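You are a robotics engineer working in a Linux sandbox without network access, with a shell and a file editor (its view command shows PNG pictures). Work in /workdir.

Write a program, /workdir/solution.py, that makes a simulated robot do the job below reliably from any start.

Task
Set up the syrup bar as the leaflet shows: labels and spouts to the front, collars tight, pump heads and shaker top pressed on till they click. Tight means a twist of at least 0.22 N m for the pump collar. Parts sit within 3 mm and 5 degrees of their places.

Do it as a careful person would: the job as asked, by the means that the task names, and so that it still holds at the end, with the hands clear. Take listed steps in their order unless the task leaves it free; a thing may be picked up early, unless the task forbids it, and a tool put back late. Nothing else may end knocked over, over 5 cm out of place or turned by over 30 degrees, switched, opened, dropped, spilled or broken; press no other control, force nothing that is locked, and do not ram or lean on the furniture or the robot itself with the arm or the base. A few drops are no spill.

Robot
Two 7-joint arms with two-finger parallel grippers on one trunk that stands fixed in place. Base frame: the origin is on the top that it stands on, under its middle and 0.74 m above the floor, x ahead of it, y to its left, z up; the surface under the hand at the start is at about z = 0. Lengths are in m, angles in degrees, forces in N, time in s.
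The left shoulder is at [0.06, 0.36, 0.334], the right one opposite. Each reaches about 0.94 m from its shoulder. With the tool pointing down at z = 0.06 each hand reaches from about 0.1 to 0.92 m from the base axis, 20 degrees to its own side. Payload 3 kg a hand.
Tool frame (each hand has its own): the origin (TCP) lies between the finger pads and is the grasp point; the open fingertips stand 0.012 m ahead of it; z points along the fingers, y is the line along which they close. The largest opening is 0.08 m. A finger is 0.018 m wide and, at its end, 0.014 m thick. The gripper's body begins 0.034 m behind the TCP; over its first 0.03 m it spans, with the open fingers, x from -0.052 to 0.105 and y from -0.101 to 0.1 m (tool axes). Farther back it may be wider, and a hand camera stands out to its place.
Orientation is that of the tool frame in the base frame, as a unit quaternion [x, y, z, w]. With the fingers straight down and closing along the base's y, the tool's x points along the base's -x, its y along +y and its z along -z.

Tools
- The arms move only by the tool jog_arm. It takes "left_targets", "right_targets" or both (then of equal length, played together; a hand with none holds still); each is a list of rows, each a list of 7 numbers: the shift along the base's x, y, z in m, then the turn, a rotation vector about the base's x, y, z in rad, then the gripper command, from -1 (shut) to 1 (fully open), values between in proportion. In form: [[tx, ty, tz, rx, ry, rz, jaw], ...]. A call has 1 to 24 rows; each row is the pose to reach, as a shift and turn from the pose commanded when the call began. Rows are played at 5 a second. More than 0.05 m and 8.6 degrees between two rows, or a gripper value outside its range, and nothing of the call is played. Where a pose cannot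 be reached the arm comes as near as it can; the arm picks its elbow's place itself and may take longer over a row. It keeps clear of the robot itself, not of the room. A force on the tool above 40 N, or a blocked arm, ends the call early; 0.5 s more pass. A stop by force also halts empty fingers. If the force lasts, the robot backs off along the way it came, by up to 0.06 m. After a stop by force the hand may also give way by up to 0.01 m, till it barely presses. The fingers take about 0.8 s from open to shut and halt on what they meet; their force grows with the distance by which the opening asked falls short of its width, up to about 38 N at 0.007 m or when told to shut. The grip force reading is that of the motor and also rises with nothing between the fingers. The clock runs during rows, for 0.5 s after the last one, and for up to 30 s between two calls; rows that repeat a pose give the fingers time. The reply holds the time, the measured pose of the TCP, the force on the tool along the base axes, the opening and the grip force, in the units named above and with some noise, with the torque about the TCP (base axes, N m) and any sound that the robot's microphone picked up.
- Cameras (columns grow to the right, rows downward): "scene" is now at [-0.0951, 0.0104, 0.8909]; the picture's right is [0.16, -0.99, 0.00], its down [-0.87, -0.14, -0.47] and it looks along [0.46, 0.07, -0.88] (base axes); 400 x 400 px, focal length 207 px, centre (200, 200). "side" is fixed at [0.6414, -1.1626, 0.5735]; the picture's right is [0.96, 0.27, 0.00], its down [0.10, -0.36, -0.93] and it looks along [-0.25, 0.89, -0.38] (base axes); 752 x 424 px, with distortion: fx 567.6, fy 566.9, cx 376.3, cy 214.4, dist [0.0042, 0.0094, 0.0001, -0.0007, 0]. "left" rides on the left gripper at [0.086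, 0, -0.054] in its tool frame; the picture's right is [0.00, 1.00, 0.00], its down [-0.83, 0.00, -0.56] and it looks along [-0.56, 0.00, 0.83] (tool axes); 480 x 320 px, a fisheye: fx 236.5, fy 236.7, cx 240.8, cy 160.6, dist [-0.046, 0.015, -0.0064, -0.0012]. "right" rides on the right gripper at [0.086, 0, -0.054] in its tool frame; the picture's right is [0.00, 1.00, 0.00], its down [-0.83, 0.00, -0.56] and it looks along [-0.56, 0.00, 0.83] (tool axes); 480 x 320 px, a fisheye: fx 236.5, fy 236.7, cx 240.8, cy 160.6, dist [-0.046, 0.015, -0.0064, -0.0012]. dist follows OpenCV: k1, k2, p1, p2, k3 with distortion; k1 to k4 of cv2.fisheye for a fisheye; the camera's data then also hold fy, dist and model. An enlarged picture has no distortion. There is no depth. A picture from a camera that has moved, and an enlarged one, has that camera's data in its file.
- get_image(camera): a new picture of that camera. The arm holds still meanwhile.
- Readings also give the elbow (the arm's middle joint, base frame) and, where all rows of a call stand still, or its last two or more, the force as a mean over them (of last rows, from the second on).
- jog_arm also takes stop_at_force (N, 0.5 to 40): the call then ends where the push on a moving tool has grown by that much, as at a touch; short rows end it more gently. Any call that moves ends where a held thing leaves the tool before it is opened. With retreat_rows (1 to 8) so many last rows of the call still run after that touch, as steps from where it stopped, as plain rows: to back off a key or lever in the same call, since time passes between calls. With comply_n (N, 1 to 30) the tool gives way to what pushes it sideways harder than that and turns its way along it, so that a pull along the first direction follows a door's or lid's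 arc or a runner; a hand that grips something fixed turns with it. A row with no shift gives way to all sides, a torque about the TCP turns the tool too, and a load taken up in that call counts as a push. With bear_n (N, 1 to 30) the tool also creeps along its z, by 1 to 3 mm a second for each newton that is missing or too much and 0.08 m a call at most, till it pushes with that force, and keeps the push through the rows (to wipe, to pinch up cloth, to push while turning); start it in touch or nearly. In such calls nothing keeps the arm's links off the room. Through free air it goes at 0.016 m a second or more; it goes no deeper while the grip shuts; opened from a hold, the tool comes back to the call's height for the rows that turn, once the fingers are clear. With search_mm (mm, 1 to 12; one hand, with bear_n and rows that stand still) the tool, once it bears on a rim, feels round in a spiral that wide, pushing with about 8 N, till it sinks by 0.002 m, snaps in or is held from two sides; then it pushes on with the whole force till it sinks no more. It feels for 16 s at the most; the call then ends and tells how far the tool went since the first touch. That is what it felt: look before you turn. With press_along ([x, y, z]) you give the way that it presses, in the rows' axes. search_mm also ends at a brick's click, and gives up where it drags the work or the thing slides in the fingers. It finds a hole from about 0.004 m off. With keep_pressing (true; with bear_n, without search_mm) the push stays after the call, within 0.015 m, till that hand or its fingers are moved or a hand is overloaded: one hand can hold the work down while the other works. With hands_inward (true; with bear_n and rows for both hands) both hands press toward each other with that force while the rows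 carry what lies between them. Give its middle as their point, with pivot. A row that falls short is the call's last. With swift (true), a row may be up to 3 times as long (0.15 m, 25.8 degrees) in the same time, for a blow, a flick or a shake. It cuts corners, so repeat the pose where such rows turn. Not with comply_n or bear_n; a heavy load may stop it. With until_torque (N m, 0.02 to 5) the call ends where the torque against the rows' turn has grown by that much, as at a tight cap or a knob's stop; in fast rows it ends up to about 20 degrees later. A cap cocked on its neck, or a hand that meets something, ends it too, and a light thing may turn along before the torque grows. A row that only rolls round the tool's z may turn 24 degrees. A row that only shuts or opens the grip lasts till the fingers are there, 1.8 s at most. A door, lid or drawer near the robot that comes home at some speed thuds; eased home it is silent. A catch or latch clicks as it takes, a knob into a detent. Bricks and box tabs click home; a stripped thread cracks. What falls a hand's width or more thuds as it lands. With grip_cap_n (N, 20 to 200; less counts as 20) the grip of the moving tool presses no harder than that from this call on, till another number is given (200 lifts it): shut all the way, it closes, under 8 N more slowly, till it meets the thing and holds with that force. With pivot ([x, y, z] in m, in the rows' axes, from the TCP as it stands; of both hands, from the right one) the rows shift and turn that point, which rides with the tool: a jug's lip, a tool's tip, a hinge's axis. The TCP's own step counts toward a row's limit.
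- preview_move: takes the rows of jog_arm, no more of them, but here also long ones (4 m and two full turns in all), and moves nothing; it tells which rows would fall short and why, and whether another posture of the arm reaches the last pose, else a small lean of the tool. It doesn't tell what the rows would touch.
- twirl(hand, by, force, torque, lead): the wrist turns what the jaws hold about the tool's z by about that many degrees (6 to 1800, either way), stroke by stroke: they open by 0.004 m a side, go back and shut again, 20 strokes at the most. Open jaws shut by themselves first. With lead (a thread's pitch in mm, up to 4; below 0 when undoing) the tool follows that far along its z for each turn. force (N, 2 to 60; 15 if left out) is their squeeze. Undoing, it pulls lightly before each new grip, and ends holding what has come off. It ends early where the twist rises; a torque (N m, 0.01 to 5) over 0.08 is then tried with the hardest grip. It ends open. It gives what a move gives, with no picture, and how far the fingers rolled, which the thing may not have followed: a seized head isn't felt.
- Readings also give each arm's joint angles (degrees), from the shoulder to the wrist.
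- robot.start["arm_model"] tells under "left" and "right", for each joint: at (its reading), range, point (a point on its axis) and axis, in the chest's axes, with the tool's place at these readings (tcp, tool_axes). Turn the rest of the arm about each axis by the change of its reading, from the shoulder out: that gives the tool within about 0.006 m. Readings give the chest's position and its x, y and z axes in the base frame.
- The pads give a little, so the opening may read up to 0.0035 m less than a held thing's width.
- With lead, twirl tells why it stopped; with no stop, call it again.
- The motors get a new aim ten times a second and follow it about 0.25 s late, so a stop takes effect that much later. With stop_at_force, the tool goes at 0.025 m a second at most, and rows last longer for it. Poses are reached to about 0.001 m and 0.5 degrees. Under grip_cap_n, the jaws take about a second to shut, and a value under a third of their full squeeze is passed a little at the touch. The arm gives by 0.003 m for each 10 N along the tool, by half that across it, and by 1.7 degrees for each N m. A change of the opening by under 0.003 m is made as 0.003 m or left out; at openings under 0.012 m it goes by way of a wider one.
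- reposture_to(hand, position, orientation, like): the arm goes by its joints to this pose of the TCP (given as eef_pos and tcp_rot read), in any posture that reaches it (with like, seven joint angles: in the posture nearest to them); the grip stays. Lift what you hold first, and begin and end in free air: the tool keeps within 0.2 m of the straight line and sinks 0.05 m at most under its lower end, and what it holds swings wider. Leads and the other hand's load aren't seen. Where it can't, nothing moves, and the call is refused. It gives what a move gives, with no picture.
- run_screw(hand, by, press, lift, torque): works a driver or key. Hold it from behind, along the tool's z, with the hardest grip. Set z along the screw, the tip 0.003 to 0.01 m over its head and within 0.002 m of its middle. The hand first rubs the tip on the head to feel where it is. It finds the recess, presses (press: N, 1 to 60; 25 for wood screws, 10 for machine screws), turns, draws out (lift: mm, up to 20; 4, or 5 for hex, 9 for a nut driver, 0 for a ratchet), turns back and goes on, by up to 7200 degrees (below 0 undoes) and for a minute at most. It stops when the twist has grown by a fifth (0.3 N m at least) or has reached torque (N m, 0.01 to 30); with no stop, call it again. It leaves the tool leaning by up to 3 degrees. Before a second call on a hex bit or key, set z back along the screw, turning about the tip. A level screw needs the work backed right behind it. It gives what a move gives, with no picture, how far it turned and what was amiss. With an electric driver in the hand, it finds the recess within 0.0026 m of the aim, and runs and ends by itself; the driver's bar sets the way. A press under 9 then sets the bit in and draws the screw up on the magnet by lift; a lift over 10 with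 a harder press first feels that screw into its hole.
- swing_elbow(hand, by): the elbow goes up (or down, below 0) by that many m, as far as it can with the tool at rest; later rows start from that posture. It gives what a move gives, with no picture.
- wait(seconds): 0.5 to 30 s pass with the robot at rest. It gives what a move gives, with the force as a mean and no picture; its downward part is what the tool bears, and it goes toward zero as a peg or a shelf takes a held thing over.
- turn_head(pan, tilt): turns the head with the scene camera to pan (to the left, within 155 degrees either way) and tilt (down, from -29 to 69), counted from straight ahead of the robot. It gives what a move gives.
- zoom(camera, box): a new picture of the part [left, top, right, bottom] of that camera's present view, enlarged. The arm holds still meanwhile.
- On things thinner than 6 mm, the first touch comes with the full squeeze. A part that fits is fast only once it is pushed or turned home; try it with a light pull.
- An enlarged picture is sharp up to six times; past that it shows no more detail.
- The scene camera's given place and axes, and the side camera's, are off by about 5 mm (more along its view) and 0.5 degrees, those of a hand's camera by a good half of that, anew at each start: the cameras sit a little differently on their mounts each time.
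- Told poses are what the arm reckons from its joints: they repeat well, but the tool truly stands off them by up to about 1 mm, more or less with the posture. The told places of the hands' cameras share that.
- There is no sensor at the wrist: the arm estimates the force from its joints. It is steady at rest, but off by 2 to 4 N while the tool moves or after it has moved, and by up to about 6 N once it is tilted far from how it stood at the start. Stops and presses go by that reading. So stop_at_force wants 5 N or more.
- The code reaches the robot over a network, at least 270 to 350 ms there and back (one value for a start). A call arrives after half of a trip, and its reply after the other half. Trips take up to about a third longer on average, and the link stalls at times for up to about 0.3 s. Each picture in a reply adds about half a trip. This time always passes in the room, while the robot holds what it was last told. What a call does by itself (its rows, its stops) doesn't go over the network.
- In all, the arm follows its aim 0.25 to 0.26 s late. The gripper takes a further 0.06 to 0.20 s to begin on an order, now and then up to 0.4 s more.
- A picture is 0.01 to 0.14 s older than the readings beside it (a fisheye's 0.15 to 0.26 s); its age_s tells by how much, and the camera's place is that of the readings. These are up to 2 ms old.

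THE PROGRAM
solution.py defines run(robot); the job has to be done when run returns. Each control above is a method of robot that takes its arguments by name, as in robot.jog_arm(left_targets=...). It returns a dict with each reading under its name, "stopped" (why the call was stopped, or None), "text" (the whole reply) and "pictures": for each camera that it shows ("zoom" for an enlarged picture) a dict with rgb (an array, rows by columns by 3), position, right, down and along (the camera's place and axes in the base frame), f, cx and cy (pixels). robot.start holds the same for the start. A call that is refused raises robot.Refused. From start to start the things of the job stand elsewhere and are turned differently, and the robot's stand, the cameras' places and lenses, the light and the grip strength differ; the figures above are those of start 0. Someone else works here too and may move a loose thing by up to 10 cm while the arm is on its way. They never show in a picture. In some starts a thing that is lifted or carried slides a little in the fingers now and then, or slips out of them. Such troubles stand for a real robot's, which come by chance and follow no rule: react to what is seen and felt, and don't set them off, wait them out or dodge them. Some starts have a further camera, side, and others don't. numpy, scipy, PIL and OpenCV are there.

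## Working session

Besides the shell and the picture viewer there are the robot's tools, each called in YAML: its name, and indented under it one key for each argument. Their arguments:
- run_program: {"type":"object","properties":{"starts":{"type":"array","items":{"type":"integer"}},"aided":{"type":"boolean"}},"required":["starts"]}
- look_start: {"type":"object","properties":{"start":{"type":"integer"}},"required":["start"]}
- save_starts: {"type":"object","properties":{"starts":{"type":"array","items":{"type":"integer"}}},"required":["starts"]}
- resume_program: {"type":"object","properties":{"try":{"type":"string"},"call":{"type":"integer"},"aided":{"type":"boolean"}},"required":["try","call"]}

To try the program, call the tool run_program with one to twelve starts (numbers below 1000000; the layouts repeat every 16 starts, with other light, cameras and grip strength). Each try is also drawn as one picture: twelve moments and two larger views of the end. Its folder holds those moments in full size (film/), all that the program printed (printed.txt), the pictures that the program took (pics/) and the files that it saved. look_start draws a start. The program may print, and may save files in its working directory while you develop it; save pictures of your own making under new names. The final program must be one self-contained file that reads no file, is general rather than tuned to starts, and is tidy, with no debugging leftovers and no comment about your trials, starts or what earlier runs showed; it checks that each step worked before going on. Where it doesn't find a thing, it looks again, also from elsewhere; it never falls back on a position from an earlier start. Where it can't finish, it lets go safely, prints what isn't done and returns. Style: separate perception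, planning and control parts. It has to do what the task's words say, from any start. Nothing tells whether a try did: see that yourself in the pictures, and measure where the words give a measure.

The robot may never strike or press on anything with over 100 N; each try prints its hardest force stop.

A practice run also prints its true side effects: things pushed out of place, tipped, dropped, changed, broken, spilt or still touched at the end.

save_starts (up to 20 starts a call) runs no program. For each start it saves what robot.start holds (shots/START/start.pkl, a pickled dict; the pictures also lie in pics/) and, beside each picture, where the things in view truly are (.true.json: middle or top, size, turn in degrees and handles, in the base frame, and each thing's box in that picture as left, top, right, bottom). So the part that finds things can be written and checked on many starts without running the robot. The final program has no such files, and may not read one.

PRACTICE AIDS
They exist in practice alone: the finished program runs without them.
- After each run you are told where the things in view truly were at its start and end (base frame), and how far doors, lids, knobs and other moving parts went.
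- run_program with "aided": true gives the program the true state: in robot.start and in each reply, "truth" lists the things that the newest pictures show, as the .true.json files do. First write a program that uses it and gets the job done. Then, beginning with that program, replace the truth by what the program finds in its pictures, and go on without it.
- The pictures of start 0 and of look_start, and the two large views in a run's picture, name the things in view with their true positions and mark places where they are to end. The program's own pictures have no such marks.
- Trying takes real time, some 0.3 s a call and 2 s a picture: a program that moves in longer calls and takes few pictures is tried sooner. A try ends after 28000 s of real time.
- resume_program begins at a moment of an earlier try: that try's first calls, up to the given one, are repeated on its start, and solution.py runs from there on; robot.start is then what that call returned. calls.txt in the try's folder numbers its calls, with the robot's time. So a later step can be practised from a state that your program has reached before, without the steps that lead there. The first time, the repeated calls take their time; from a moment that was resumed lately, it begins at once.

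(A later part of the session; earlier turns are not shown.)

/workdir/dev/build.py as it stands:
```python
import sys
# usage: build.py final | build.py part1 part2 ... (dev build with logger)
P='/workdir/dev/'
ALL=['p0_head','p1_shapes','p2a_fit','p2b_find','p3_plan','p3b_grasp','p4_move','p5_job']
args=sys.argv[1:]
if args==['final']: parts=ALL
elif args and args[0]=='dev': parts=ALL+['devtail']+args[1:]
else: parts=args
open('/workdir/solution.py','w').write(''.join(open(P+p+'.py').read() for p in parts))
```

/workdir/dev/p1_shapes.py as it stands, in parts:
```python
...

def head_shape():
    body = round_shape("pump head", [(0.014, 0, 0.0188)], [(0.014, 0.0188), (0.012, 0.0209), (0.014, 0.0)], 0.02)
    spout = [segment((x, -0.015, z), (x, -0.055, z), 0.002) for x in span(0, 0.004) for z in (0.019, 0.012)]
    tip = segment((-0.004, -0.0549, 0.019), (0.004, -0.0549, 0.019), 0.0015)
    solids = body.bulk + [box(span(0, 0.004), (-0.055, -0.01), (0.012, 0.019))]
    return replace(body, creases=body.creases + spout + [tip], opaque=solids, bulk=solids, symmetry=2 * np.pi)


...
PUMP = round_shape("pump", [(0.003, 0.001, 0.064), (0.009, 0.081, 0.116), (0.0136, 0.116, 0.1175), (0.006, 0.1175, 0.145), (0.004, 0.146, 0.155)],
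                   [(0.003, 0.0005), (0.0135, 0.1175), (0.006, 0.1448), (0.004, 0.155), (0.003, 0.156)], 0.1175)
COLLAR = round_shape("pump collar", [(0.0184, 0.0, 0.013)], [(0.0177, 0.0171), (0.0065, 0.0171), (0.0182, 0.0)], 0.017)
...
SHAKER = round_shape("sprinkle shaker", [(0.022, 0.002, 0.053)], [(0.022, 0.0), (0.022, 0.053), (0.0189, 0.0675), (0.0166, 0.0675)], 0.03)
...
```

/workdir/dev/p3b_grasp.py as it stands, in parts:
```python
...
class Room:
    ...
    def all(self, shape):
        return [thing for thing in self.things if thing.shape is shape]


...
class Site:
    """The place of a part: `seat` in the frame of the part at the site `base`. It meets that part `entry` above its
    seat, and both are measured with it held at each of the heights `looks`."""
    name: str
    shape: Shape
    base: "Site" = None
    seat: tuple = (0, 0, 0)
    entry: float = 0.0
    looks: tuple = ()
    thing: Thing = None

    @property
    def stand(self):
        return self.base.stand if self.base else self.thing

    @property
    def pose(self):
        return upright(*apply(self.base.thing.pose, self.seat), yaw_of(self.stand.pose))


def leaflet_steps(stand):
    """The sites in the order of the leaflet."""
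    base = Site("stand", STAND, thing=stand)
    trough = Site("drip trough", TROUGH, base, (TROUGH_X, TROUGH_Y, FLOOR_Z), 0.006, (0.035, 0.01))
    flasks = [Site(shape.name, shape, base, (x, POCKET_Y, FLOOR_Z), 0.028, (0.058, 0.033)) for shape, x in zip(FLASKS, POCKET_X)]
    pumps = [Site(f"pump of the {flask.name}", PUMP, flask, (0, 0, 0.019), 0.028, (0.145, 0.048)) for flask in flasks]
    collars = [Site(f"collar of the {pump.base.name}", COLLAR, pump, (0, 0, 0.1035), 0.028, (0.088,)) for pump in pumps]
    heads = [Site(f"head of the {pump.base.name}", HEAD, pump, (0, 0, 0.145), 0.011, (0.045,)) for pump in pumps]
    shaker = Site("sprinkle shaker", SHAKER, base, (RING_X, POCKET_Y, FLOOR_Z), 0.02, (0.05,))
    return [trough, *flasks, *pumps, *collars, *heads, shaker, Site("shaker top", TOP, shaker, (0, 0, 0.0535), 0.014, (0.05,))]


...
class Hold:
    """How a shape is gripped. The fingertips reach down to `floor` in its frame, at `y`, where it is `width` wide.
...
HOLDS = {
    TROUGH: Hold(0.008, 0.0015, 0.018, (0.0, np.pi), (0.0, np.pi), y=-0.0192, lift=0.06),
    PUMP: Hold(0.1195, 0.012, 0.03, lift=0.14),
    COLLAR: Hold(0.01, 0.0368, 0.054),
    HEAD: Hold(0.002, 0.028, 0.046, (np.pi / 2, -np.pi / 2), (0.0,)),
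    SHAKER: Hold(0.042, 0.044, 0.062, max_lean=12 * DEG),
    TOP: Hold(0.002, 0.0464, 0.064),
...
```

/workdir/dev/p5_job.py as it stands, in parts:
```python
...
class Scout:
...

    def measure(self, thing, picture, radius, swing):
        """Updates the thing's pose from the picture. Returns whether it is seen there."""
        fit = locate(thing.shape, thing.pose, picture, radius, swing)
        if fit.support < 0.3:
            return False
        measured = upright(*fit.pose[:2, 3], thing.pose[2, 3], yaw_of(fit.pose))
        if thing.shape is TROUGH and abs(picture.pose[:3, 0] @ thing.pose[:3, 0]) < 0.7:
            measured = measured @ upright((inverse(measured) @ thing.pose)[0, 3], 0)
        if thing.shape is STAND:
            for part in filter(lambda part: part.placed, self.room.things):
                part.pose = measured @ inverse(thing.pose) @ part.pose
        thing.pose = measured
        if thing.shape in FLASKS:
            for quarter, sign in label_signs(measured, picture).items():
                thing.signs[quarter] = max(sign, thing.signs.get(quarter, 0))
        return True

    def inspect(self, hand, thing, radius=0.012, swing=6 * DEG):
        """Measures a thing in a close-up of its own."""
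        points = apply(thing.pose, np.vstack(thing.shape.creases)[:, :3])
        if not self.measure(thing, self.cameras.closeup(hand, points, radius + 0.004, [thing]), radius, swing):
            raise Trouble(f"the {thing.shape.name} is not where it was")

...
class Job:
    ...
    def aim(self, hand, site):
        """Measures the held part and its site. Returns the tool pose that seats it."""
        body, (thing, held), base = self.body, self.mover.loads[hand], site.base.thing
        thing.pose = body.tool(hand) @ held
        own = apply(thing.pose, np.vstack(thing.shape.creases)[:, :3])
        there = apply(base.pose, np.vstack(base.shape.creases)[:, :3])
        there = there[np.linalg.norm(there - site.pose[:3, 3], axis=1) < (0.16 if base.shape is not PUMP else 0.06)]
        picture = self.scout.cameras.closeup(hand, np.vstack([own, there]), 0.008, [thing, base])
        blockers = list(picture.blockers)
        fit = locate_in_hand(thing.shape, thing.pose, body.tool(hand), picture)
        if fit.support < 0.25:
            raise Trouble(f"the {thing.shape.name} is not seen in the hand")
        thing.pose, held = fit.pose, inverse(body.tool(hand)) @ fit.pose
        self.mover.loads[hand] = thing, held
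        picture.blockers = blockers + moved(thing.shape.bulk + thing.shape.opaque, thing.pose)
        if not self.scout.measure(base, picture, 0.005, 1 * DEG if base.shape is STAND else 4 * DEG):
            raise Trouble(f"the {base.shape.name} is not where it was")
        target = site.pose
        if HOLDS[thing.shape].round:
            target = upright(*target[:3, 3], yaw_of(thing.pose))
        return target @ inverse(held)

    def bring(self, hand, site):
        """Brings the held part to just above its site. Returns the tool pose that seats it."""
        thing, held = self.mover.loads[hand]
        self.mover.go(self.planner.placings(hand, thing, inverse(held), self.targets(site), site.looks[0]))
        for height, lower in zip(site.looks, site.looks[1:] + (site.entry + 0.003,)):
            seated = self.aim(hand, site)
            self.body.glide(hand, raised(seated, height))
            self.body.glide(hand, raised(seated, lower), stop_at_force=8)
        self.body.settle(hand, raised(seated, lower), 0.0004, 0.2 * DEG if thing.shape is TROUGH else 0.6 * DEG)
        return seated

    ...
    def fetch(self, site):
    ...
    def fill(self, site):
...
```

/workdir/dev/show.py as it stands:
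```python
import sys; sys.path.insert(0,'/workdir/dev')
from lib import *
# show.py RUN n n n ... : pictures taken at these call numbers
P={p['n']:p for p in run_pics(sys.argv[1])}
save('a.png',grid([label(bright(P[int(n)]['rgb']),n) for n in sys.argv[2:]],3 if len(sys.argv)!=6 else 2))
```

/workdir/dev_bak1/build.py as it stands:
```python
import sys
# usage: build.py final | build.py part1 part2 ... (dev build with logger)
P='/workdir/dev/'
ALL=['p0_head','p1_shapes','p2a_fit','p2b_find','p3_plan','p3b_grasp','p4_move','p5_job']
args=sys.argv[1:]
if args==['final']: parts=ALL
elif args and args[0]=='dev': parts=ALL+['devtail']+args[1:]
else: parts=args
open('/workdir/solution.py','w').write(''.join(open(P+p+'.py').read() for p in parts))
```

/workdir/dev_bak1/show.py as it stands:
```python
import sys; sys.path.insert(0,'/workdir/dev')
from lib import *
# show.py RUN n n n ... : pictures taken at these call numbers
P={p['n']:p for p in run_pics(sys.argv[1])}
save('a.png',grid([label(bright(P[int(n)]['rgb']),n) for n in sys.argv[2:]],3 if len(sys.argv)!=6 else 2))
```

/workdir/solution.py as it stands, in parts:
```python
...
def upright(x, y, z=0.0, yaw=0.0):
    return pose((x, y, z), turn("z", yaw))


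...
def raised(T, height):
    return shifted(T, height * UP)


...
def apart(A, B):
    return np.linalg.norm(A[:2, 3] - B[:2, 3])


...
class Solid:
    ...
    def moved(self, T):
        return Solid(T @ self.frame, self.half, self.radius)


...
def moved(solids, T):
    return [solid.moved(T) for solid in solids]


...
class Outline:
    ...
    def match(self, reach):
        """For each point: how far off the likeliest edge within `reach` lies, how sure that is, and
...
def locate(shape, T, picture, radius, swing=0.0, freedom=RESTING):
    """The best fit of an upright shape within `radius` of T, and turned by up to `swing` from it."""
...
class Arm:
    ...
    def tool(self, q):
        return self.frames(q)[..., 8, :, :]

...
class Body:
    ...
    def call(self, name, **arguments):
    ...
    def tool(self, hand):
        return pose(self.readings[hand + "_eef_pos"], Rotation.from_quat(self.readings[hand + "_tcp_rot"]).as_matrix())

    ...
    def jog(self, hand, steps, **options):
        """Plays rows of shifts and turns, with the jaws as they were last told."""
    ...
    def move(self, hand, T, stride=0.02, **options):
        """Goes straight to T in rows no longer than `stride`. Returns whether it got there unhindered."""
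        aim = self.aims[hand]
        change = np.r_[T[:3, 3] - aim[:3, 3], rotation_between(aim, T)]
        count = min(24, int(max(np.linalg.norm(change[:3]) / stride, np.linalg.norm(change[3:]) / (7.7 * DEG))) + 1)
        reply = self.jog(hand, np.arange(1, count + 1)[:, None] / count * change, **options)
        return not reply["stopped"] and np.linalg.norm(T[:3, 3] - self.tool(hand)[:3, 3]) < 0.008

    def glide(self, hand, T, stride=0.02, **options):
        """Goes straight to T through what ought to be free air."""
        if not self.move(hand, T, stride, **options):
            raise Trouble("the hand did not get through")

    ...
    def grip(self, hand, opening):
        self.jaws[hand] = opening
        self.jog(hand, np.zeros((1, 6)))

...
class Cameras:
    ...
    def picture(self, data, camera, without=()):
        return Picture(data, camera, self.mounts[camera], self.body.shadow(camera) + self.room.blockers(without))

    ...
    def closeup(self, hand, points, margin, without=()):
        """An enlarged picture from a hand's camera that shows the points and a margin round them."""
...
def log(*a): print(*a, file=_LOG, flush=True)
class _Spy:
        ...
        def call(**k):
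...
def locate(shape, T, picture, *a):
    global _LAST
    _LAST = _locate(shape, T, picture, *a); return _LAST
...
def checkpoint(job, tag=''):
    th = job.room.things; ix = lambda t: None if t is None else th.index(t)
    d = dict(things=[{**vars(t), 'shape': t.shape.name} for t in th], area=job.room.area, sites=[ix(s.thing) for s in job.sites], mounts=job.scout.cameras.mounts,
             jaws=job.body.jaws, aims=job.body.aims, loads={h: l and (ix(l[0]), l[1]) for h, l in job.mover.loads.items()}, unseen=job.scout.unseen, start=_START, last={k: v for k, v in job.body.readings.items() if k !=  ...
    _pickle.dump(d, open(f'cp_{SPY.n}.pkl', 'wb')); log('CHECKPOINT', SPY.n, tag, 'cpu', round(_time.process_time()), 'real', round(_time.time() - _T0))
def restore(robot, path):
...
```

```bash
cd /workdir; grep -v "zoom {" runs/018_start0/log.txt | grep -v reposture | sed -E "s/jog_arm /jog /; s/'//g; s/, / /g; s/\[ +/[/g; s/ +/ /g; s/the commanded pose now.*//" | cut -c1-330
```

```text
#294 wait {seconds: 0.5} l t 598.4 p [0.4577 0.1872 0.1754] F [-1.0 -0.1 1.4] T [0.12 -0.28 -0.09] w 0.036 38.5 
#295 jog l d=[0. 0. 0.] j=0.15 n=1 t 599.6 p [0.4578 0.1872 0.1753] F [-1.2 -0.1 2.2] T [0.06 -0.23 -0.07] w 0.046 0.1 
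#296 jog {stop_at_force: 8} l d=[0.1 0. -8.4] j=0.15 n=1 t 600.8 p [0.458 0.1871 0.1664] F [-0.7 0.9 1.0] T [-0.09 -0.14 0.04] w 0.046 0.1 
 truth [(cake batter [0.457 0.188 0.084] -91.0 0) (pump [0.458 0.188 0.113] -60.0 0) (pump collar [0.457 0.188 0.154] -63.0 0)]
#298 twirl {by: 900 force: 22 torque: 0.3 lead: 3.3} l t 663.9 p [0.4577 0.1875 0.1595] F [0.5 0.3 1.2] T [0.06 -0.08 -0.01] w 0.0556 0.1 fingers rolled: 738.0 | strokes: 7 | stopped: the twist at the wrist rose to the torque asked for
 truth [(cake batter [0.458 0.188 0.084] -90.0 0) (pump [0.458 0.187 0.113] -60.0 0) (pump collar [0.458 0.188 0.147] -73.0 0)]
#300 wait {seconds: 1} l t 666.1 p [0.4577 0.1875 0.1595] F [0.6 0.2 1.1] T [0.07 -0.07 0.0] w 0.0556 0.0 
#301 jog l d=[0. 0. 0.] j=-1.00 n=1 t 667.9 p [0.4577 0.1875 0.1595] F [0.2 0.2 1.8] T [0.04 0.02 -0.04] w 0.0356 37.9 
#302 jog l d=[0. 0. 0.] j=-1.00 n=5 t 669.7 p [0.4577 0.1875 0.1595] F [0.6 0.1 1.3] T [0.07 -0.06 0.01] w 0.0356 38.1 
#303 jog {until_torque: 0.35} l d=[0. 0. 0.] r24.0 j=-1.00 n=24 t 671.5 p [0.4579 0.1874 0.1595] F [0.0 0.9 0.5] T [-0.04 -0.12 -0.08] w 0.0356 38.4 stopped in row 6 (left hand): the torque grew by the amount asked; the commanded pose is now the measured one
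#304 jog l d=[0. 0. 0.] j=-1.00 n=5 t 673.4 p [0.458 0.1874 0.1595] F [-0.4 0.5 0.7] T [-0.06 -0.05 -0.08] w 0.0356 37.7 
 truth [(cake batter [0.458 0.188 0.084] -92.0 0) (pump [0.458 0.187 0.113] -62.0 0) (pump collar [0.458 0.188 0.147] -76.0 0)]
#306 jog l d=[0. 0. 0.] r3.5 j=-1.00 n=3 t 675.2 p [0.458 0.1872 0.1595] F [-1.4 -1.6 -0.3] T [0.11 -0.12 -0.16] w 0.0356 38.1 
 truth [(cake batter [0.458 0.188 0.084] -88.0 0) (pump [0.458 0.187 0.113] -58.0 0) (pump collar [0.458 0.188 0.147] -72.0 0)]
#308 jog l d=[0. 0. 0.] j=0.35 n=1 t 677.0 p [0.458 0.1872 0.1595] F [-1.5 -0.8 -0.6] T [0.17 -0.17 -0.13] w 0.0536 0.1 
#309 jog l d=[-0.7 -0.4 70. ] j=0.35 n=4 t 678.6 p [0.4572 0.187 0.2299] F [-1.2 0.5 0.0] T [-0.12 -0.18 -0.12] w 0.0536 0.1 
 #310 measure pump collar 0.73 85 moved [0.8 -0.6 0.2] 0.1 ERR [0.6 -1.2 0.2] yaw 0.0 tilt 0.0/0
CHECKPOINT 310 cpu 1 real 57
#313 jog l d=[0. 0. 0.] j=0.35 n=1 t 685.4 p [0.2563 -0.3031 0.0919] F [-1.4 0.0 -0.4] T [0.06 -0.19 0.01] w 0.0536 0.1 
 #314 measure pump collar 0.82 105 moved [2.4 -0.9 0.2] 0.0 ERR [0.9 -1.3 -0.3] yaw -0.0 tilt 0.0/0
#315 jog l d=[2.4 -0.9 -20. ] j=0.35 n=2 t 687.3 p [0.2587 -0.3046 0.0723] F [-1.1 -0.6 -0.6] T [0.09 -0.12 -0.14] w 0.0536 0.1 
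#316 jog {stop_at_force: 10} l d=[0. -0. -50.] j=0.35 n=3 t 690.1 p [0.259 -0.3043 0.022] F [-1.0 0.6 -0.2] T [-0.08 -0.04 -0.05] w 0.0536 0.1 
 #317 measure pump collar 0.87 105 moved [-0.2 -0.2 0.2] -0.1 ERR [0.8 -1.4 -0.3] yaw -0.0 tilt 0.0/0
#318 jog l d=[0. 0. 0.] j=-1.00 n=1 t 692.7 p [0.259 -0.3042 0.0219] F [-1.0 0.6 -0.3] T [-0.08 -0.04 -0.05] w 0.0356 38.0 
#319 jog l d=[0. 0. 40.] j=-1.00 n=3 t 694.1 p [0.2587 -0.3037 0.0615] F [-0.9 0.4 -0.4] T [-0.01 -0.15 -0.14] w 0.0356 38.3 
 #322 in hand 0.78 101 [-1.4 0.7 5.1] [-0.2 1.3 0.4] ERR [0.3 -0.7 -0. ] yaw -0.0 tilt 1.5/1 | before ERR [-0.8 -0.1 5.1] yaw -0.0 tilt 0.3/1
 #322 measure pump 0.61 190 moved [1.4 -0.7 -0. ] -0.0 ERR [0.9 -0.8 -0. ] yaw -0.0 tilt 0.0/0
#323 jog l d=[0.1 0.3 5.1] r1.3 j=-1.00 n=1 t 701.0 p [0.4565 0.1123 0.2541] F [-0.3 -0.3 -0.9] T [0.09 -0.03 -0.11] w 0.0348 33.9 
#324 jog {stop_at_force: 8} l d=[0. 0. -57.] j=-1.00 n=3 t 704.1 p [0.4565 0.1125 0.1956] F [-0.5 0.2 -0.2] T [-0.06 -0.12 -0.04] w 0.0348 34.1 
#325 jog {stop_at_force: 7} l d=[0. 0. -26.] j=-1.00 n=13 t 707.7 p [0.4568 0.1124 0.172] F [0.0 -0.5 1.3] T [0.05 -0.05 -0.04] w 0.0348 33.7 stopped in row 13 (left hand): the force on the tool changed by as much as was asked; 
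#326 jog l d=[0. 0. 0.] j=0.15 n=1 t 708.9 p [0.4568 0.1124 0.1719] F [-0.1 -0.5 0.9] T [0.05 -0.04 -0.03] w 0.0456 0.0 
#327 jog {stop_at_force: 8} l d=[0. 0. -5.] j=0.15 n=1 t 710.0 p [0.4567 0.1122 0.1667] F [0.6 -0.7 0.5] T [0.13 -0.13 -0.01] w 0.0456 0.2 
 truth [(chocolate s [0.457 0.112 0.084] -89.0 0) (pump [0.457 0.112 0.113] -24.0 0) (pump collar [0.457 0.112 0.154] -16.0 0)]
#329 twirl {by: 900 force: 22 torque: 0.3 lead: 3.3} l t 773.0 p [0.4573 0.1127 0.162] F [-0.3 0.2 0.2] T [0.08 -0.16 -0.06] w 0.0552 0.0 fingers rolled: 736.0 | strokes: 7 | stopped: the twist at the wrist rose to the torque asked for
 truth [(chocolate s [0.458 0.112 0.084] -90.0 0) (pump [0.459 0.112 0.113] -25.0 0) (pump collar [0.458 0.112 0.147] -26.0 0)]
#331 wait {seconds: 1} l t 775.3 p [0.4573 0.1127 0.1619] F [-0.3 0.3 0.2] T [0.07 -0.18 -0.06] w 0.0552 0.0 
#332 jog l d=[0. 0. 0.] j=-1.00 n=1 t 777.2 p [0.4573 0.1125 0.1619] F [-0.5 -0.1 0.4] T [0.09 -0.16 -0.07] w 0.036 38.0 
#333 jog l d=[0. 0. 0.] j=-1.00 n=5 t 779.0 p [0.4573 0.1125 0.1619] F [-0.3 -0.1 0.2] T [0.08 -0.17 -0.08] w 0.036 38.0 
#334 jog {until_torque: 0.35} l d=[0. 0. 0.] r24.0 j=-1.00 n=24 t 780.8 p [0.4566 0.1121 0.162] F [-1.1 0.8 1.2] T [-0.2 -0.08 -0.01] w 0.036 37.6 stopped in row 5 (left hand): the torque grew by the amount asked; the commanded pose is now the measured one
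#335 jog l d=[0. 0. 0.] j=-1.00 n=5 t 782.6 p [0.4566 0.1121 0.162] F [-0.7 0.9 1.1] T [-0.18 -0.13 -0.05] w 0.036 37.8 
 truth [(chocolate s [0.458 0.112 0.084] -92.0 0) (pump [0.458 0.111 0.113] -28.0 0) (pump collar [0.458 0.112 0.147] -29.0 0)]
#337 jog {until_torque: 0.3} l d=[0. 0. 0.] r24.0 j=-1.00 n=24 t 784.4 p [0.4567 0.1121 0.162] F [-0.9 1.1 1.0] T [0.0 -0.19 -0.04] w 0.036 37.7 stopped in row 3 (left hand): the torque grew by the amount asked; the commanded pose is now the measured one
#338 jog l d=[0. 0. 0.] j=-1.00 n=5 t 786.2 p [0.4566 0.1121 0.162] F [-0.8 0.8 0.9] T [-0.05 -0.17 -0.06] w 0.036 37.7 
 truth [(chocolate s [0.458 0.112 0.084] -92.0 0) (pump [0.458 0.111 0.113] -28.0 0) (pump collar [0.458 0.112 0.147] -29.0 0)]
#340 jog {until_torque: 0.3} l d=[0. 0. 0.] r24.0 j=-1.00 n=24 t 788.0 p [0.4566 0.1121 0.162] F [-0.4 0.3 1.1] T [0.03 -0.08 -0.1] w 0.036 37.2 stopped in row 3 (left hand): the torque grew by the amount asked; the commanded pose is now the measured one
#341 jog l d=[0. 0. 0.] j=-1.00 n=5 t 789.8 p [0.4566 0.1121 0.162] F [-0.3 0.1 0.8] T [0.03 -0.07 -0.08] w 0.036 37.5 
 truth [(chocolate s [0.458 0.112 0.084] -92.0 0) (pump [0.458 0.111 0.113] -27.0 0) (pump collar [0.458 0.112 0.147] -29.0 0)]
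#343 jog {until_torque: 0.3} l d=[0. 0. 0.] r24.0 j=-1.00 n=24 t 791.9 p [0.4567 0.1122 0.162] F [0.0 0.4 -0.1] T [0.0 -0.09 -0.07] w 0.036 37.2 stopped in row 4 (left hand): the torque grew by the amount asked; the commanded pose is now the measured one
#344 jog l d=[0. 0. 0.] j=-1.00 n=5 t 793.7 p [0.4567 0.1122 0.1621] F [0.2 0.6 0.0] T [0.03 -0.11 -0.08] w 0.036 37.0 
 truth [(chocolate s [0.458 0.112 0.084] -92.0 0) (pump [0.458 0.111 0.113] -27.0 0) (pump collar [0.458 0.112 0.147] -29.0 0)]
#346 jog l d=[0. 0. 0.] r3.5 j=-1.00 n=3 t 795.6 p [0.4567 0.1122 0.1621] F [0.4 0.1 1.4] T [0.05 -0.1 0.02] w 0.036 37.4 
 truth [(chocolate s [0.458 0.112 0.084] -88.0 0) (pump [0.458 0.112 0.113] -24.0 0) (pump collar [0.458 0.112 0.147] -25.0 0)]
#348 jog l d=[0. 0. 0.] j=0.35 n=1 t 797.5 p [0.4567 0.1121 0.162] F [0.2 0.0 1.3] T [0.04 -0.11 0.05] w 0.054 0.1 
#349 jog l d=[-0.7 0.4 70. ] j=0.35 n=4 t 799.1 p [0.4561 0.1126 0.2317] F [-0.6 -0.5 -0.7] T [0.1 0.0 -0.13] w 0.054 0.1 
 #350 measure pump collar 0.7 85 moved [1. -0.2 0.3] 0.2 ERR [0.8 -1. 0.3] yaw -0.0 tilt 0.0/0
CHECKPOINT 350 cpu 4 real 140
#355 jog r d=[0. 0. 0.] j=0.15 n=1 t 811.0 p [0.2412 0.2251 0.0844] F [-0.7 1.0 0.3] T [0.16 -0.18 -0.15] w 0.0456 0.1 
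 #356 measure pump head 0.8 176 moved [-0.4 -0.9 -0.1] 0.9 
#357 jog r d=[-0.4 -0.9 -20. ] r0.9 j=0.15 n=2 t 813.0 p [0.2415 0.2245 0.0641] F [-2.8 1.5 -1.8] T [0.21 -0.31 -0.11] w 0.0456 0.1 
#358 jog {stop_at_force: 10} r d=[0. 0. -50.] j=0.15 n=3 t 815.8 p [0.2413 0.2241 0.0143] F [-1.8 1.4 -0.3] T [0.11 -0.24 -0.12] w 0.0456 0.0 
 #359 measure pump head 0.68 177 moved [0. 0.4 -0.1] -0.0 
#360 jog r d=[-0.2 0.7 -0.2] j=0.15 n=1 t 817.4 p [0.2406 0.2252 0.0143] F [-1.7 1.6 -1.2] T [0.08 -0.29 -0.21] w 0.0456 0.0 
#361 jog r d=[0. 0. 0.] j=-1.00 n=1 t 819.6 p [0.2408 0.2253 0.0144] F [-1.8 0.9 1.2] T [0.16 -0.29 -0.2] w 0.0272 38.1 
#362 jog r d=[0. 0. 40.] j=-1.00 n=3 t 821.0 p [0.2403 0.2251 0.0533] F [-0.4 0.1 -0.3] T [0.23 0.02 -0.11] w 0.0272 37.4 
 #365 in hand 0.67 164 [1. 0.7 0.5] [-0.2 -0.1 -0.2] | before 
 #365 measure pump 0.73 12 moved [1.5 -5. -0. ] -0.0 ERR [1.3 -4.6 -0. ] yaw -0.0 tilt 0.0/0
#366 jog r d=[2.5 -5.7 0.5] j=-1.00 n=1 t 826.5 p [0.4596 0.1819 0.2401] F [-1.3 0.1 0.1] T [0.17 -0.14 -0.18] w 0.0272 37.9 
#367 jog {stop_at_force: 8} r d=[0. 0. -31.] j=-1.00 n=2 t 828.5 p [0.4594 0.1813 0.2084] F [-1.2 -0.3 1.5] T [0.2 -0.1 0.01] w 0.0272 38.6 
#368 jog r d=[0.4 0.4 0.3] j=-1.00 n=1 t 829.5 p [0.4604 0.1825 0.2091] F [-1.3 -0.2 -0.2] T [0.3 -0.21 -0.11] w 0.0272 37.8 
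#369 jog r d=[-0.2 -0.3 -0.2] j=-1.00 n=1 t 830.5 p [0.4604 0.1824 0.209] F [-1.3 -0.1 -0.2] T [0.29 -0.22 -0.11] w 0.0272 38.0 
#370 jog r d=[-0.2 -0.3 -0.1] j=-1.00 n=1 t 831.5 p [0.4602 0.1818 0.208] F [-2.0 0.1 0.0] T [0.27 -0.26 -0.2] w 0.0272 37.7 
CHECKPOINT 370 cpu 6 real 157
 truth [(cake batter [0.458 0.188 0.084] -89.0 0) (pump [0.458 0.187 0.113] -58.0 0) (pump collar [0.458 0.188 0.147] -72.0 0)]
seated z 0.194834331615679
#372 jog {stop_at_force: 7} r d=[-0.1 0.2 -17. ] j=-1.00 n=9 t 833.8 p [0.4603 0.1822 0.2055] F [-2.7 0.8 1.2] T [0.2 -0.21 -0.1] w 0.0272 38.6 stopped in row 5 (right hand): the force on the tool changed by as much as was asked; 
 truth [(cake batter [0.458 0.188 0.084] -88.0 0) (pump [0.458 0.187 0.113] -58.0 0) (pump collar [0.458 0.188 0.147] -72.0 0)]
#374 jog {bear_n: 8 press_along: [0 0 -1]} r d=[0. 0. 0.] j=-1.00 n=5 t 836.1 p [0.4604 0.1822 0.2054] F [-4.2 0.4 7.7] T [0.25 -0.24 -0.02] w 0.0272 37.5 
 truth [(cake batter [0.458 0.188 0.084] -88.0 0) (pump [0.458 0.187 0.113] -58.0 0) (pump collar [0.458 0.188 0.147] -72.0 0)]
#376 jog {bear_n: 14 press_along: [0 0 -1]} r d=[0. 0. 0.] j=-1.00 n=5 t 838.3 p [0.4606 0.1825 0.2054] F [-4.2 -1.5 14.3] T [0.2 -0.17 -0.05] w 0.0272 37.6 
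 truth [(cake batter [0.458 0.188 0.084] -88.0 0) (pump [0.458 0.187 0.113] -58.0 0) (pump collar [0.458 0.188 0.147] -72.0 0)]
#378 jog {bear_n: 20 press_along: [0 0 -1]} r d=[0. 0. 0.] j=-1.00 n=5 t 840.6 p [0.4611 0.1829 0.2052] F [-5.0 -2.2 20.1] T [0.17 -0.25 -0.05] w 0.0272 38.2 
 truth [(cake batter [0.458 0.188 0.084] -88.0 0) (pump [0.459 0.188 0.113] -58.0 0) (pump collar [0.458 0.188 0.147] -72.0 0)]
#380 jog {bear_n: 28 press_along: [0 0 -1]} r d=[0. 0. 0.] j=-1.00 n=5 t 843.0 p [0.4616 0.1839 0.2051] F [-7.0 -4.1 28.6] T [0.24 -0.27 -0.14] w 0.0272 38.3 
 truth [(cake batter [0.458 0.188 0.084] -89.0 0) (pump [0.459 0.188 0.113] -58.0 1) (pump collar [0.459 0.189 0.148] -72.0 1)]
#382 jog r d=[0. 0. 0.] j=0.15 n=1 t 845.2 p [0.4616 0.184 0.2047] F [-2.3 -0.2 0.4] T [0.19 -0.35 -0.07] w 0.0464 0.1 
#383 jog r d=[-0.3 -0.9 69.6] j=0.15 n=4 t 847.0 p [0.4601 0.1809 0.2583] F [-2.0 0.4 -2.1] T [0.24 -0.17 0.11] w 0.0464 0.1 
Traceback (most recent call last):
 File "solution.py" line 1744 in run
 try: (globals().get(experiment) or _run)(SPY)
 ~~~~~~~~~~~~~~~~~~~~~~~~~~~~~~~~~~~~~^^^^^
 File "solution.py" line 1792 in experiment
 job.release(hand); site.thing thing.pose thing.placed = thing site.pose True
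 ~~~~~~~~~~~^^^^^^
 File "solution.py" line 1649 in release
 self.body.glide(hand backed(self.body.tool(hand) STANDOFF))
 ~~~~~~~~~~~~~~~^^^^^^^^^^^^^^^^^^^^^^^^^^^^^^^^^^^^^^^^^^^^^^
 File "solution.py" line 1273 in glide
 raise Trouble("the hand did not get through")
<run_path>.Trouble: the hand did not get through

REAL 173 cpu 6
```

```bash
cd /workdir; python3 dev/show.py 018_start0 322 365 381; grep -E "^#36[34]" runs/018_start0/log.txt | cut -c1-250; python3 -c "
import json;d=json.load(open('/workdir/shots/0/pics/000_scene.true.json'));print(d.keys())"; tail -5 runs/018_start0/printed.txt
```

```text
#363 reposture_to  r  t 823.0 p [0.4579, 0.1878, 0.2992] F [-2.4, 1.4, -0.6] T [0.03, -0.25, 0.07] w 0.0272 38.3 q [49.2, 24.3, 5.7, 89.9, -2.4, 65.9, 55.3] dq 1 
#364 reposture_to  r  t 824.2 p [0.4576, 0.1878, 0.2389] F [-0.6, 0.2, 0.9] T [0.02, 0.11, -0.19] w 0.0272 38.2 q [49.2, 27.5, 5.7, 94.2, -2.9, 58.4, 55.5] dq 1 
dict_keys(['time_s', 'things'])
~~~~~~~~~~~~^^^^^^^^^^^^^^^^^^^^^^^^^^^^^^^^^^^^^^^^^^^^^^
  File "solution.py", line 1273, in glide
    raise Trouble("the hand did not get through")
<run_path>.Trouble: the hand did not get through
```

View /workdir/v/a.png

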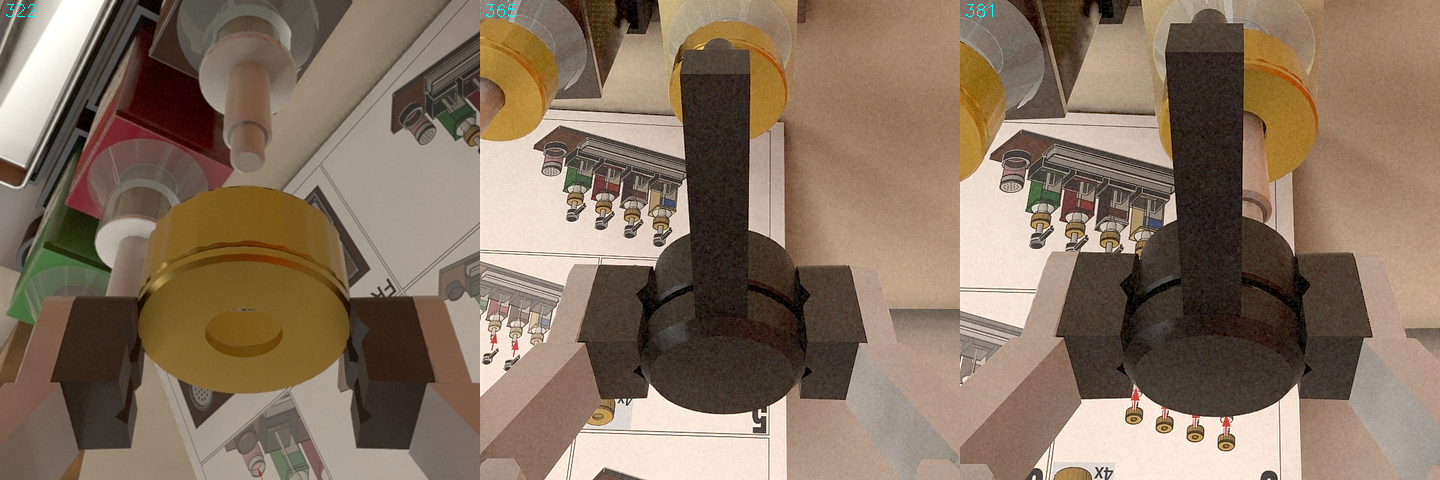

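```bash
cd /workdir; for d in runs/007_*; do echo $d $(stat -c %y $d/log.txt | cut -c12-19) $(stat -c %y $d/film.png | cut -c12-19) $(tail -1 $d/log.txt); done
```

```text
runs/007_start32 16:05:56 00:00:00 REAL 7 cpu 1
runs/007_start33 16:05:54 00:00:00 REAL 7 cpu 1
runs/007_start34 16:05:46 00:00:00 REAL 8 cpu 1
runs/007_start35 16:05:44 00:00:00 REAL 9 cpu 1
runs/007_start36 16:05:43 00:00:00 REAL 9 cpu 1
runs/007_start37 16:05:43 00:00:00 REAL 8 cpu 1
runs/007_start38 16:05:57 00:00:00 REAL 7 cpu 1
runs/007_start39 16:05:58 00:00:00 REAL 7 cpu 1
```

```bash
cd /workdir; python3 - <<'EOF'
s=open('dev/p1_shapes.py').read()
s=s.replace('''def head_shape():''','''def stacked(lower, upper, height):
    """The shape of one turned part with another on it."""
    lift = upright(0, 0, height)
    return replace(lower, creases=lower.creases + [rows + [0, 0, height, 0, 0, 0] for rows in upper.creases],
                   opaque=lower.opaque + moved(upper.opaque, lift),
                   barrels=lower.barrels + [(radius, z0 + height, z1 + height) for radius, z0, z1 in upper.barrels])


def head_shape():''')
s+='''COLLAR_Z = 0.1035
COLLARED_PUMP = stacked(PUMP, COLLAR, COLLAR_Z)
'''
open('dev/p1_shapes.py','w').write(s)
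s=open('dev/p3b_grasp.py').read()
s=s.replace('''    thing: Thing = None

''','''    aside: float = 0.0
    thing: Thing = None

''').replace("(0, 0, 0.1035), 0.028","(0, 0, COLLAR_Z), 0.028").replace("0.011, (0.045,))","0.011, (0.045,), 0.018)")
s=s.replace("COLLAR: Hold(0.01,","COLLAR: Hold(0.003,").replace("SHAKER: Hold(0.042","SHAKER: Hold(0.032")
open('dev/p3b_grasp.py','w').write(s)
s=open('dev/p5_job.py').read()
s=s.replace('''    def measure(self, thing, picture, radius, swing):
        """Updates the thing's pose from the picture. Returns whether it is seen there."""
        fit = locate(thing.shape, thing.pose, picture, radius, swing)
        if fit.support < 0.3:''','''    def measure(self, thing, picture, radius, swing):
        """Updates the thing's pose from the picture. Returns whether it is seen there."""
        collared = thing.shape is PUMP and any(apart(thing.pose, collar.pose) < 0.01 and collar.placed for collar in self.room.all(COLLAR))
        fit = locate(COLLARED_PUMP if collared else thing.shape, thing.pose, picture, radius, swing)
        if fit.support < 0.3 or fit.count < 40:''')
s=s.replace("np.vstack([own, there]), 0.008, [thing, base])","np.vstack([own, there]), 0.008, [thing, base] + [c for c in self.room.all(COLLAR) if apart(c.pose, base.pose) < 0.01])")
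s=s.replace('''        for height, lower in zip(site.looks''','''        if site.aside:
            self.body.glide(hand, self.body.aims[hand] @ pose((0, site.aside, 0)))
        for height, lower in zip(site.looks''')
open('dev/p5_job.py','w').write(s)
EOF
cat > dev/x1.py <<'EOF'

def experiment(robot):
    job = restore(robot, '/workdir/runs/018_start0/cp_350.pkl'); b = job.body; hand = 'left'
    def look(site):
        job.scout.cameras.closeup(hand, site.pose[None, :3, 3], 0.04)
        log('   truth', [(t['name'][:11], t['centre'], t['yaw'], t['tilt']) for t in SPY.truth if np.linalg.norm(t['centre'][:2] - site.pose[:2, 3]) < .03 and 'stand' not in t['name']])
    for site in job.sites[13], job.sites[17], job.sites[18]:
        if site.shape is SHAKER: job.fill(site); continue
        thing, hand = job.fetch(site); seated = job.bring(hand, site); checkpoint(job); look(site); log('seated z', seated[2, 3])
        b.move(hand, raised(seated, -.003), 0.002, stop_at_force=7)
        for f in (12, 20, 28):
            b.jog(hand, np.zeros((5, 6)), bear_n=f, press_along=[0, 0, -1])
        look(site)
        b.call('wait', seconds=1); b.jog(hand, np.zeros((3, 6)))
        b.grip(hand, HOLDS[thing.shape].opening); job.mover.loads[hand] = None
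        for dz in (.002, .01, .01): b.jog(hand, [[0, 0, dz, 0, 0, 0]] * 2)
        b.move(hand, raised(b.tool(hand), .05))
        site.thing, thing.pose, thing.placed = thing, site.pose, True
        job.scout.inspect(hand, thing, 0.004); checkpoint(job)
EOF
python3 dev/build.py dev x1; python3 -m py_compile solution.py
cat > dev/lg <<'EOF'
#!/bin/bash
# compact log view: lg RUN [from] [to]   (call numbers); env W width, T=1 keeps torques, R=1 keeps repostures
awk -v a=${2:-0} -v b=${3:-99999} '{ if (match($0,/^ *#[0-9]+/)) { s=substr($0,RSTART,RLENGTH); gsub(/[ #]/,"",s); n=s+0 } if (n>=a && n<=b) print }' /workdir/runs/$1/log.txt | grep -v "zoom {" | ( [ -n "$R" ] && cat || grep -vE "reposture_to.*dq [0-9]+ $" ) | sed -E "s/reposture_to  /rep /; s/jog_arm /jog /; $( [ -z "$Q" ] && echo 's/ q \[[^]]*\]//;' ) $( [ -z "$T" ] && echo 's/ T \[[^]]*\]//;' ) s/'//g; s/, / /g; s/\[ +/[/g; s/ +/ /g; s/stop_at_force: /F/; s/the force on the tool changed by as much as was asked; the commanded pose now lies on the rows line as far along as the tool got/FORCE/; s/ \((left|right) hand\)//; s/ press_along: \[0 0 -1\]//; s/ t [0-9.]+ p/ p/" | cut -c1-${W:-230}
EOF
```

```text
(no output)
```

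resume_program:
  try: "018_start0"
  call: 350
  aided: true

```text
start 0: the program ran to its end; ended at 914 s after 66 calls; force stops 0; side effects: sb top is still touched; picture: runs/019_start0/film.png
truly, at the start (base frame, m): syrup stand middle [0.432, 0.036, 0.022], turned -90.0 degrees; drip trough middle [0.323, 0.049, 0.01], turned -90.0 degrees; cake batter syrup flask middle [0.605, 0.294, 0.068], turned 87.0 degrees; pump middle [0.488, -0.254, 0.084], turned -92.0 degrees; chocolate syrup flask middle [0.335, 0.304, 0.068], turned 155.0 degrees; pump middle [0.486, -0.306, 0.084], turned -92.0 degrees; raspberry syrup flask middle [0.313, 0.541, 0.068], turned 54.0 degrees; pump middle [0.485, -0.358, 0.084], turned -92.0 degrees; mint syrup flask middle [0.101, 0.201, 0.068], turned -18.0 degrees; pump middle [0.483, -0.41, 0.084], turned -92.0 degrees; sprinkle shaker middle [0.418, 0.443, 0.034], turned -180.0 degrees; pump collar middle [0.208, -0.178, 0.009], turned -122.0 degrees; pump head middle [0.353, -0.217, 0.011], turned -10.0 degrees; pump collar middle [0.258, -0.303, 0.009], turned -68.0 degrees; pump head middle [0.384, -0.378, 0.011], turned 140.0 degrees; pump collar middle [0.179, -0.299, 0.009], turned -75.0 degrees
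truly, at the end (base frame, m): syrup stand middle [0.432, 0.036, 0.022], turned -90.0 degrees; drip trough middle [0.398, 0.073, 0.026], turned -90.0 degrees; cake batter syrup flask middle [0.458, 0.188, 0.084], turned -89.0 degrees; pump middle [0.459, 0.188, 0.113], turned -59.0 degrees; chocolate syrup flask middle [0.458, 0.112, 0.084], turned -89.0 degrees; pump middle [0.458, 0.111, 0.113], turned -24.0 degrees; raspberry syrup flask middle [0.457, 0.035, 0.084], turned -91.0 degrees; pump middle [0.457, 0.036, 0.113], turned -30.0 degrees; mint syrup flask middle [0.457, -0.04, 0.084], turned -90.0 degrees; pump middle [0.457, -0.04, 0.113], turned -47.0 degrees; sprinkle shaker middle [0.457, -0.116, 0.05], turned 120.0 degrees; pump collar middle [0.458, 0.188, 0.147], turned -73.0 degrees; pump head middle [0.353, -0.217, 0.011], turned -10.0 degrees; pump collar middle [0.458, 0.112, 0.147], turned -20.0 degrees; pump head middle [0.384, -0.378, 0.011], turned 140.0 degrees; pump collar middle [0.179, -0.299, 0.009], turned -75.0 degrees
g
    seated = self.aim(hand, site)
  File "solution.py", line 1631, in aim
    raise Trouble(f"the {base.shape.name} is not where it was")
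<run_path>.Trouble: the sprinkle shaker is not where it was
```

```bash
cd /workdir; W=300 dev/lg 019_start0 362
```

```text
#362 jog r d=[0. 0. 40.] j=-1.00 n=3 p [0.2413 0.2256 0.0539] F [-1.0 -0.1 -2.2] w 0.0272 38.1 
#365 jog r d=[0.1 18. 0. ] j=-1.00 n=1 p [0.4578 0.2051 0.2376] F [-2.1 0.9 -0.9] w 0.0272 38.2 
 #366 in hand 0.68 162 [0.9 0.5 -0.5] [-0.2 -0.2 -0.1] | before 
 #366 measure pump 0.64 172 moved [-0.2 -0. 0.1] 0.0 ERR [-0.4 0.3 0.1] yaw 0.0 tilt 0.0/0
#367 jog r d=[0.6 -18.5 -0.5] j=-1.00 n=1 p [0.4589 0.1869 0.2383] F [-3.6 2.1 0.5] w 0.0272 38.1 
#368 jog {F8} r d=[0. 0. -31.] j=-1.00 n=2 p [0.4589 0.1867 0.2074] F [0.4 1.7 0.7] w 0.0272 37.7 
CHECKPOINT 368 cpu 3 real 154
 truth [(cake batter [0.458 0.188 0.084] -89.0 0) (pump [0.458 0.187 0.113] -58.0 0) (pump collar [0.458 0.188 0.147] -72.0 0)]
seated z 0.19311130307219523
#370 jog {F7} r d=[0. 0. -17.] j=-1.00 n=9 p [0.4593 0.1872 0.2003] F [-0.5 1.1 0.2] w 0.0272 37.6 stopped in row 7: FORCE
#371 jog {bear_n: 12} r d=[0. 0. 0.] j=-1.00 n=5 p [0.4595 0.1873 0.1993] F [-1.5 -1.0 11.3] w 0.0272 38.1 
#372 jog {bear_n: 20} r d=[0. 0. 0.] j=-1.00 n=5 p [0.4596 0.1882 0.1942] F [-4.0 -2.7 19.4] w 0.0272 37.7 heard: snap
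#373 jog {bear_n: 28} r d=[0. 0. 0.] j=-1.00 n=5 p [0.4599 0.1886 0.1941] F [-6.2 -4.9 27.7] w 0.0272 38.2 
 truth [(cake batter [0.458 0.188 0.084] -88.0 0) (pump [0.459 0.188 0.113] -58.0 0) (pump collar [0.458 0.189 0.148] -72.0 0)]
#375 wait {seconds: 1} r p [0.46 0.1885 0.1941] F [-6.0 -4.9 27.6] w 0.0272 37.9 
#376 jog r d=[0. 0. 0.] j=-1.00 n=3 p [0.46 0.1885 0.1941] F [-5.8 -4.7 27.5] w 0.0272 38.2 
#377 jog r d=[0. 0. 0.] j=0.15 n=1 p [0.4598 0.1882 0.1941] F [-2.0 1.4 0.6] w 0.0464 0.0 
#378 jog r d=[0. 0. 2.] j=0.15 n=2 p [0.4586 0.1864 0.1793] F [-0.8 0.7 0.0] w 0.0464 0.0 
#379 jog r d=[0. 0. 10.] j=0.15 n=2 p [0.4586 0.1872 0.1897] F [-1.7 0.9 -0.3] w 0.0464 0.2 
#380 jog r d=[0. 0. 10.] j=0.15 n=2 p [0.4585 0.1866 0.1992] F [-1.0 -0.2 -1.8] w 0.0464 0.1 
#381 jog r d=[-0.1 0.2 49.9] j=0.15 n=3 p [0.4584 0.1866 0.2498] F [-2.1 -0.2 -1.8] w 0.0464 0.0 
 #382 measure pump head 0.8 177 moved [0.4 0.9 0. ] -0.1 
CHECKPOINT 382 cpu 3 real 175
== sprinkle shaker
#387 jog l d=[0. 0. 0.] j=0.55 n=1 p [0.4527 0.4439 0.1075] F [-0.1 2.0 1.2] w 0.0616 0.1 
 #388 measure sprinkle shaker 0.62 150 moved [0.3 -1.5 -0. ] 0.0 ERR [0.2 -0.5 -0. ] yaw 0.0 tilt 0.0/0
#389 jog l d=[-9.7 -1.5 -17.3] j=0.55 n=1 p [0.4433 0.4425 0.0905] F [-0.5 1.0 0.7] w 0.0616 0.1 
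#390 jog {F10} l d=[-25. 0. -43.3] j=0.55 n=3 p [0.4182 0.4422 0.0471] F [-0.8 1.7 1.6] w 0.0616 0.0 
 #391 measure sprinkle shaker 0.61 186 moved [0.3 0.3 0.2] -0.0 ERR [0.5 -0.2 0.2] yaw 0.0 tilt 0.0/0
#392 jog l d=[0.2 0.4 -0.1] j=0.55 n=1 p [0.4181 0.4432 0.0472] F [-0.7 1.4 1.3] w 0.0616 0.1 
#393 jog l d=[0. 0. 0.] j=-1.00 n=1 p [0.4181 0.443 0.0471] F [-0.7 1.1 0.4] w 0.0436 38.0 
#394 jog l d=[0. 0. 40.] j=-1.00 n=3 p [0.4179 0.4428 0.087] F [-0.7 0.8 -1.1] w 0.0436 37.8 
 #397 in hand 0.68 181 [0.4 0. -0.3] [-0. 0.3 -0.3] ERR [0.1 -0.4 0.7] yaw -0.0 tilt 0.2/0 | before ERR [0.2 -0.7 0.3] yaw -0.0 tilt 0.1/0
 #397 measure stand 0.78 254 moved [0.8 -0.9 -0. ] 0.0 ERR [-0.2 -0.7 0. ] yaw -0.2 tilt 0.0/0
#398 jog l d=[0.8 -1. -0.4] j=-1.00 n=1 p [0.4567 -0.1162 0.1126] F [0.4 3.3 -1.2] w 0.0436 38.2 
#399 jog {F8} l d=[0. 0. -27.] j=-1.00 n=2 p [0.4567 -0.1168 0.0857] F [-0.1 2.7 -0.2] w 0.0436 38.2 
#400 jog {F7} l d=[0. 0. -25.9] j=-1.00 n=13 p [0.4572 -0.1168 0.0634] F [0.1 3.1 1.5] w 0.0436 37.9 stopped in row 13: FORCE
#401 jog l d=[0. 0. 0.] j=0.55 n=1 p [0.4571 -0.1169 0.0633] F [-0.1 3.0 1.3] w 0.0616 0.0 
#402 jog l d=[17.1 -30.5 60.5] j=0.55 n=4 p [0.474 -0.1466 0.1235] F [0.2 2.5 -0.3] w 0.0616 0.1 
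 #403 measure sprinkle shaker 0.45 150 moved [1.2 2. -0.1] -0.0 ERR [0.9 1.1 -0.1] yaw -0.0 tilt 0.0/0
#406 jog l d=[0. 0. 0.] j=0.60 n=1 p [0.1428 -0.0837 0.0661] F [1.4 3.6 1.4] w 0.0644 0.0 
 #407 measure shaker top 0.88 279 moved [1.8 -1.3 0.1] 0.1 
#408 jog l d=[-5. 11. -14.1] j=0.60 n=1 p [0.1381 -0.0719 0.052] F [1.2 3.7 1.5] w 0.0644 0.1 
#409 jog {F10} l d=[-17.2 30.9 -35.4] j=0.60 n=3 p [0.1205 -0.0413 0.0167] F [1.0 3.1 0.7] w 0.0644 0.0 
 #410 measure shaker top 0.84 265 moved [0.3 -0.5 0.4] 0.0 
#411 jog l d=[0.4 -0.2 0.1] j=0.60 n=1 p [0.1206 -0.0415 0.0169] F [0.9 3.2 0.7] w 0.0644 0.0 
#412 jog l d=[0. 0. 0.] j=-1.00 n=1 p [0.1206 -0.0415 0.0167] F [1.0 3.0 0.8] w 0.0448 37.9 
#413 jog l d=[0. 0. 40.] j=-1.00 n=3 p [0.1209 -0.0409 0.0571] F [0.4 4.0 0.3] w 0.0448 38.1 
 #416 in hand 0.85 261 [0.7 -0.1 -0.2] [0. 0. 0.1] | before 
 #416 measure sprinkle shaker 0.0 0 moved [-2.1 -5. 0. ] 0.0 ERR [-1.3 -3.9 0. ] yaw -0.0 tilt 0.0/0
Traceback (most recent call last):
 File "solution.py" line 1758 in run
 try: (globals().get(experiment) or _run)(SPY)
 ~~~~~~~~~~~~~~~~~~~~~~~~~~~~~~~~~~~~~^^^^^
 File "solution.py" line 1787 in experiment
 thing hand = job.fetch(site); seated = job.bring(hand site); checkpoint(job); look(site); log(seated z seated[2 3])
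 ~~~~~~~~~^^^^^^^^^^^^
 File "solution.py" line 1644 in bring
 seated = self.aim(hand site)
 File "solution.py" line 1631 in aim
 raise Trouble(f"the {base.shape.name} is not where it was")
<run_path>.Trouble: the sprinkle shaker is not where it was

REAL 219 cpu 17
```

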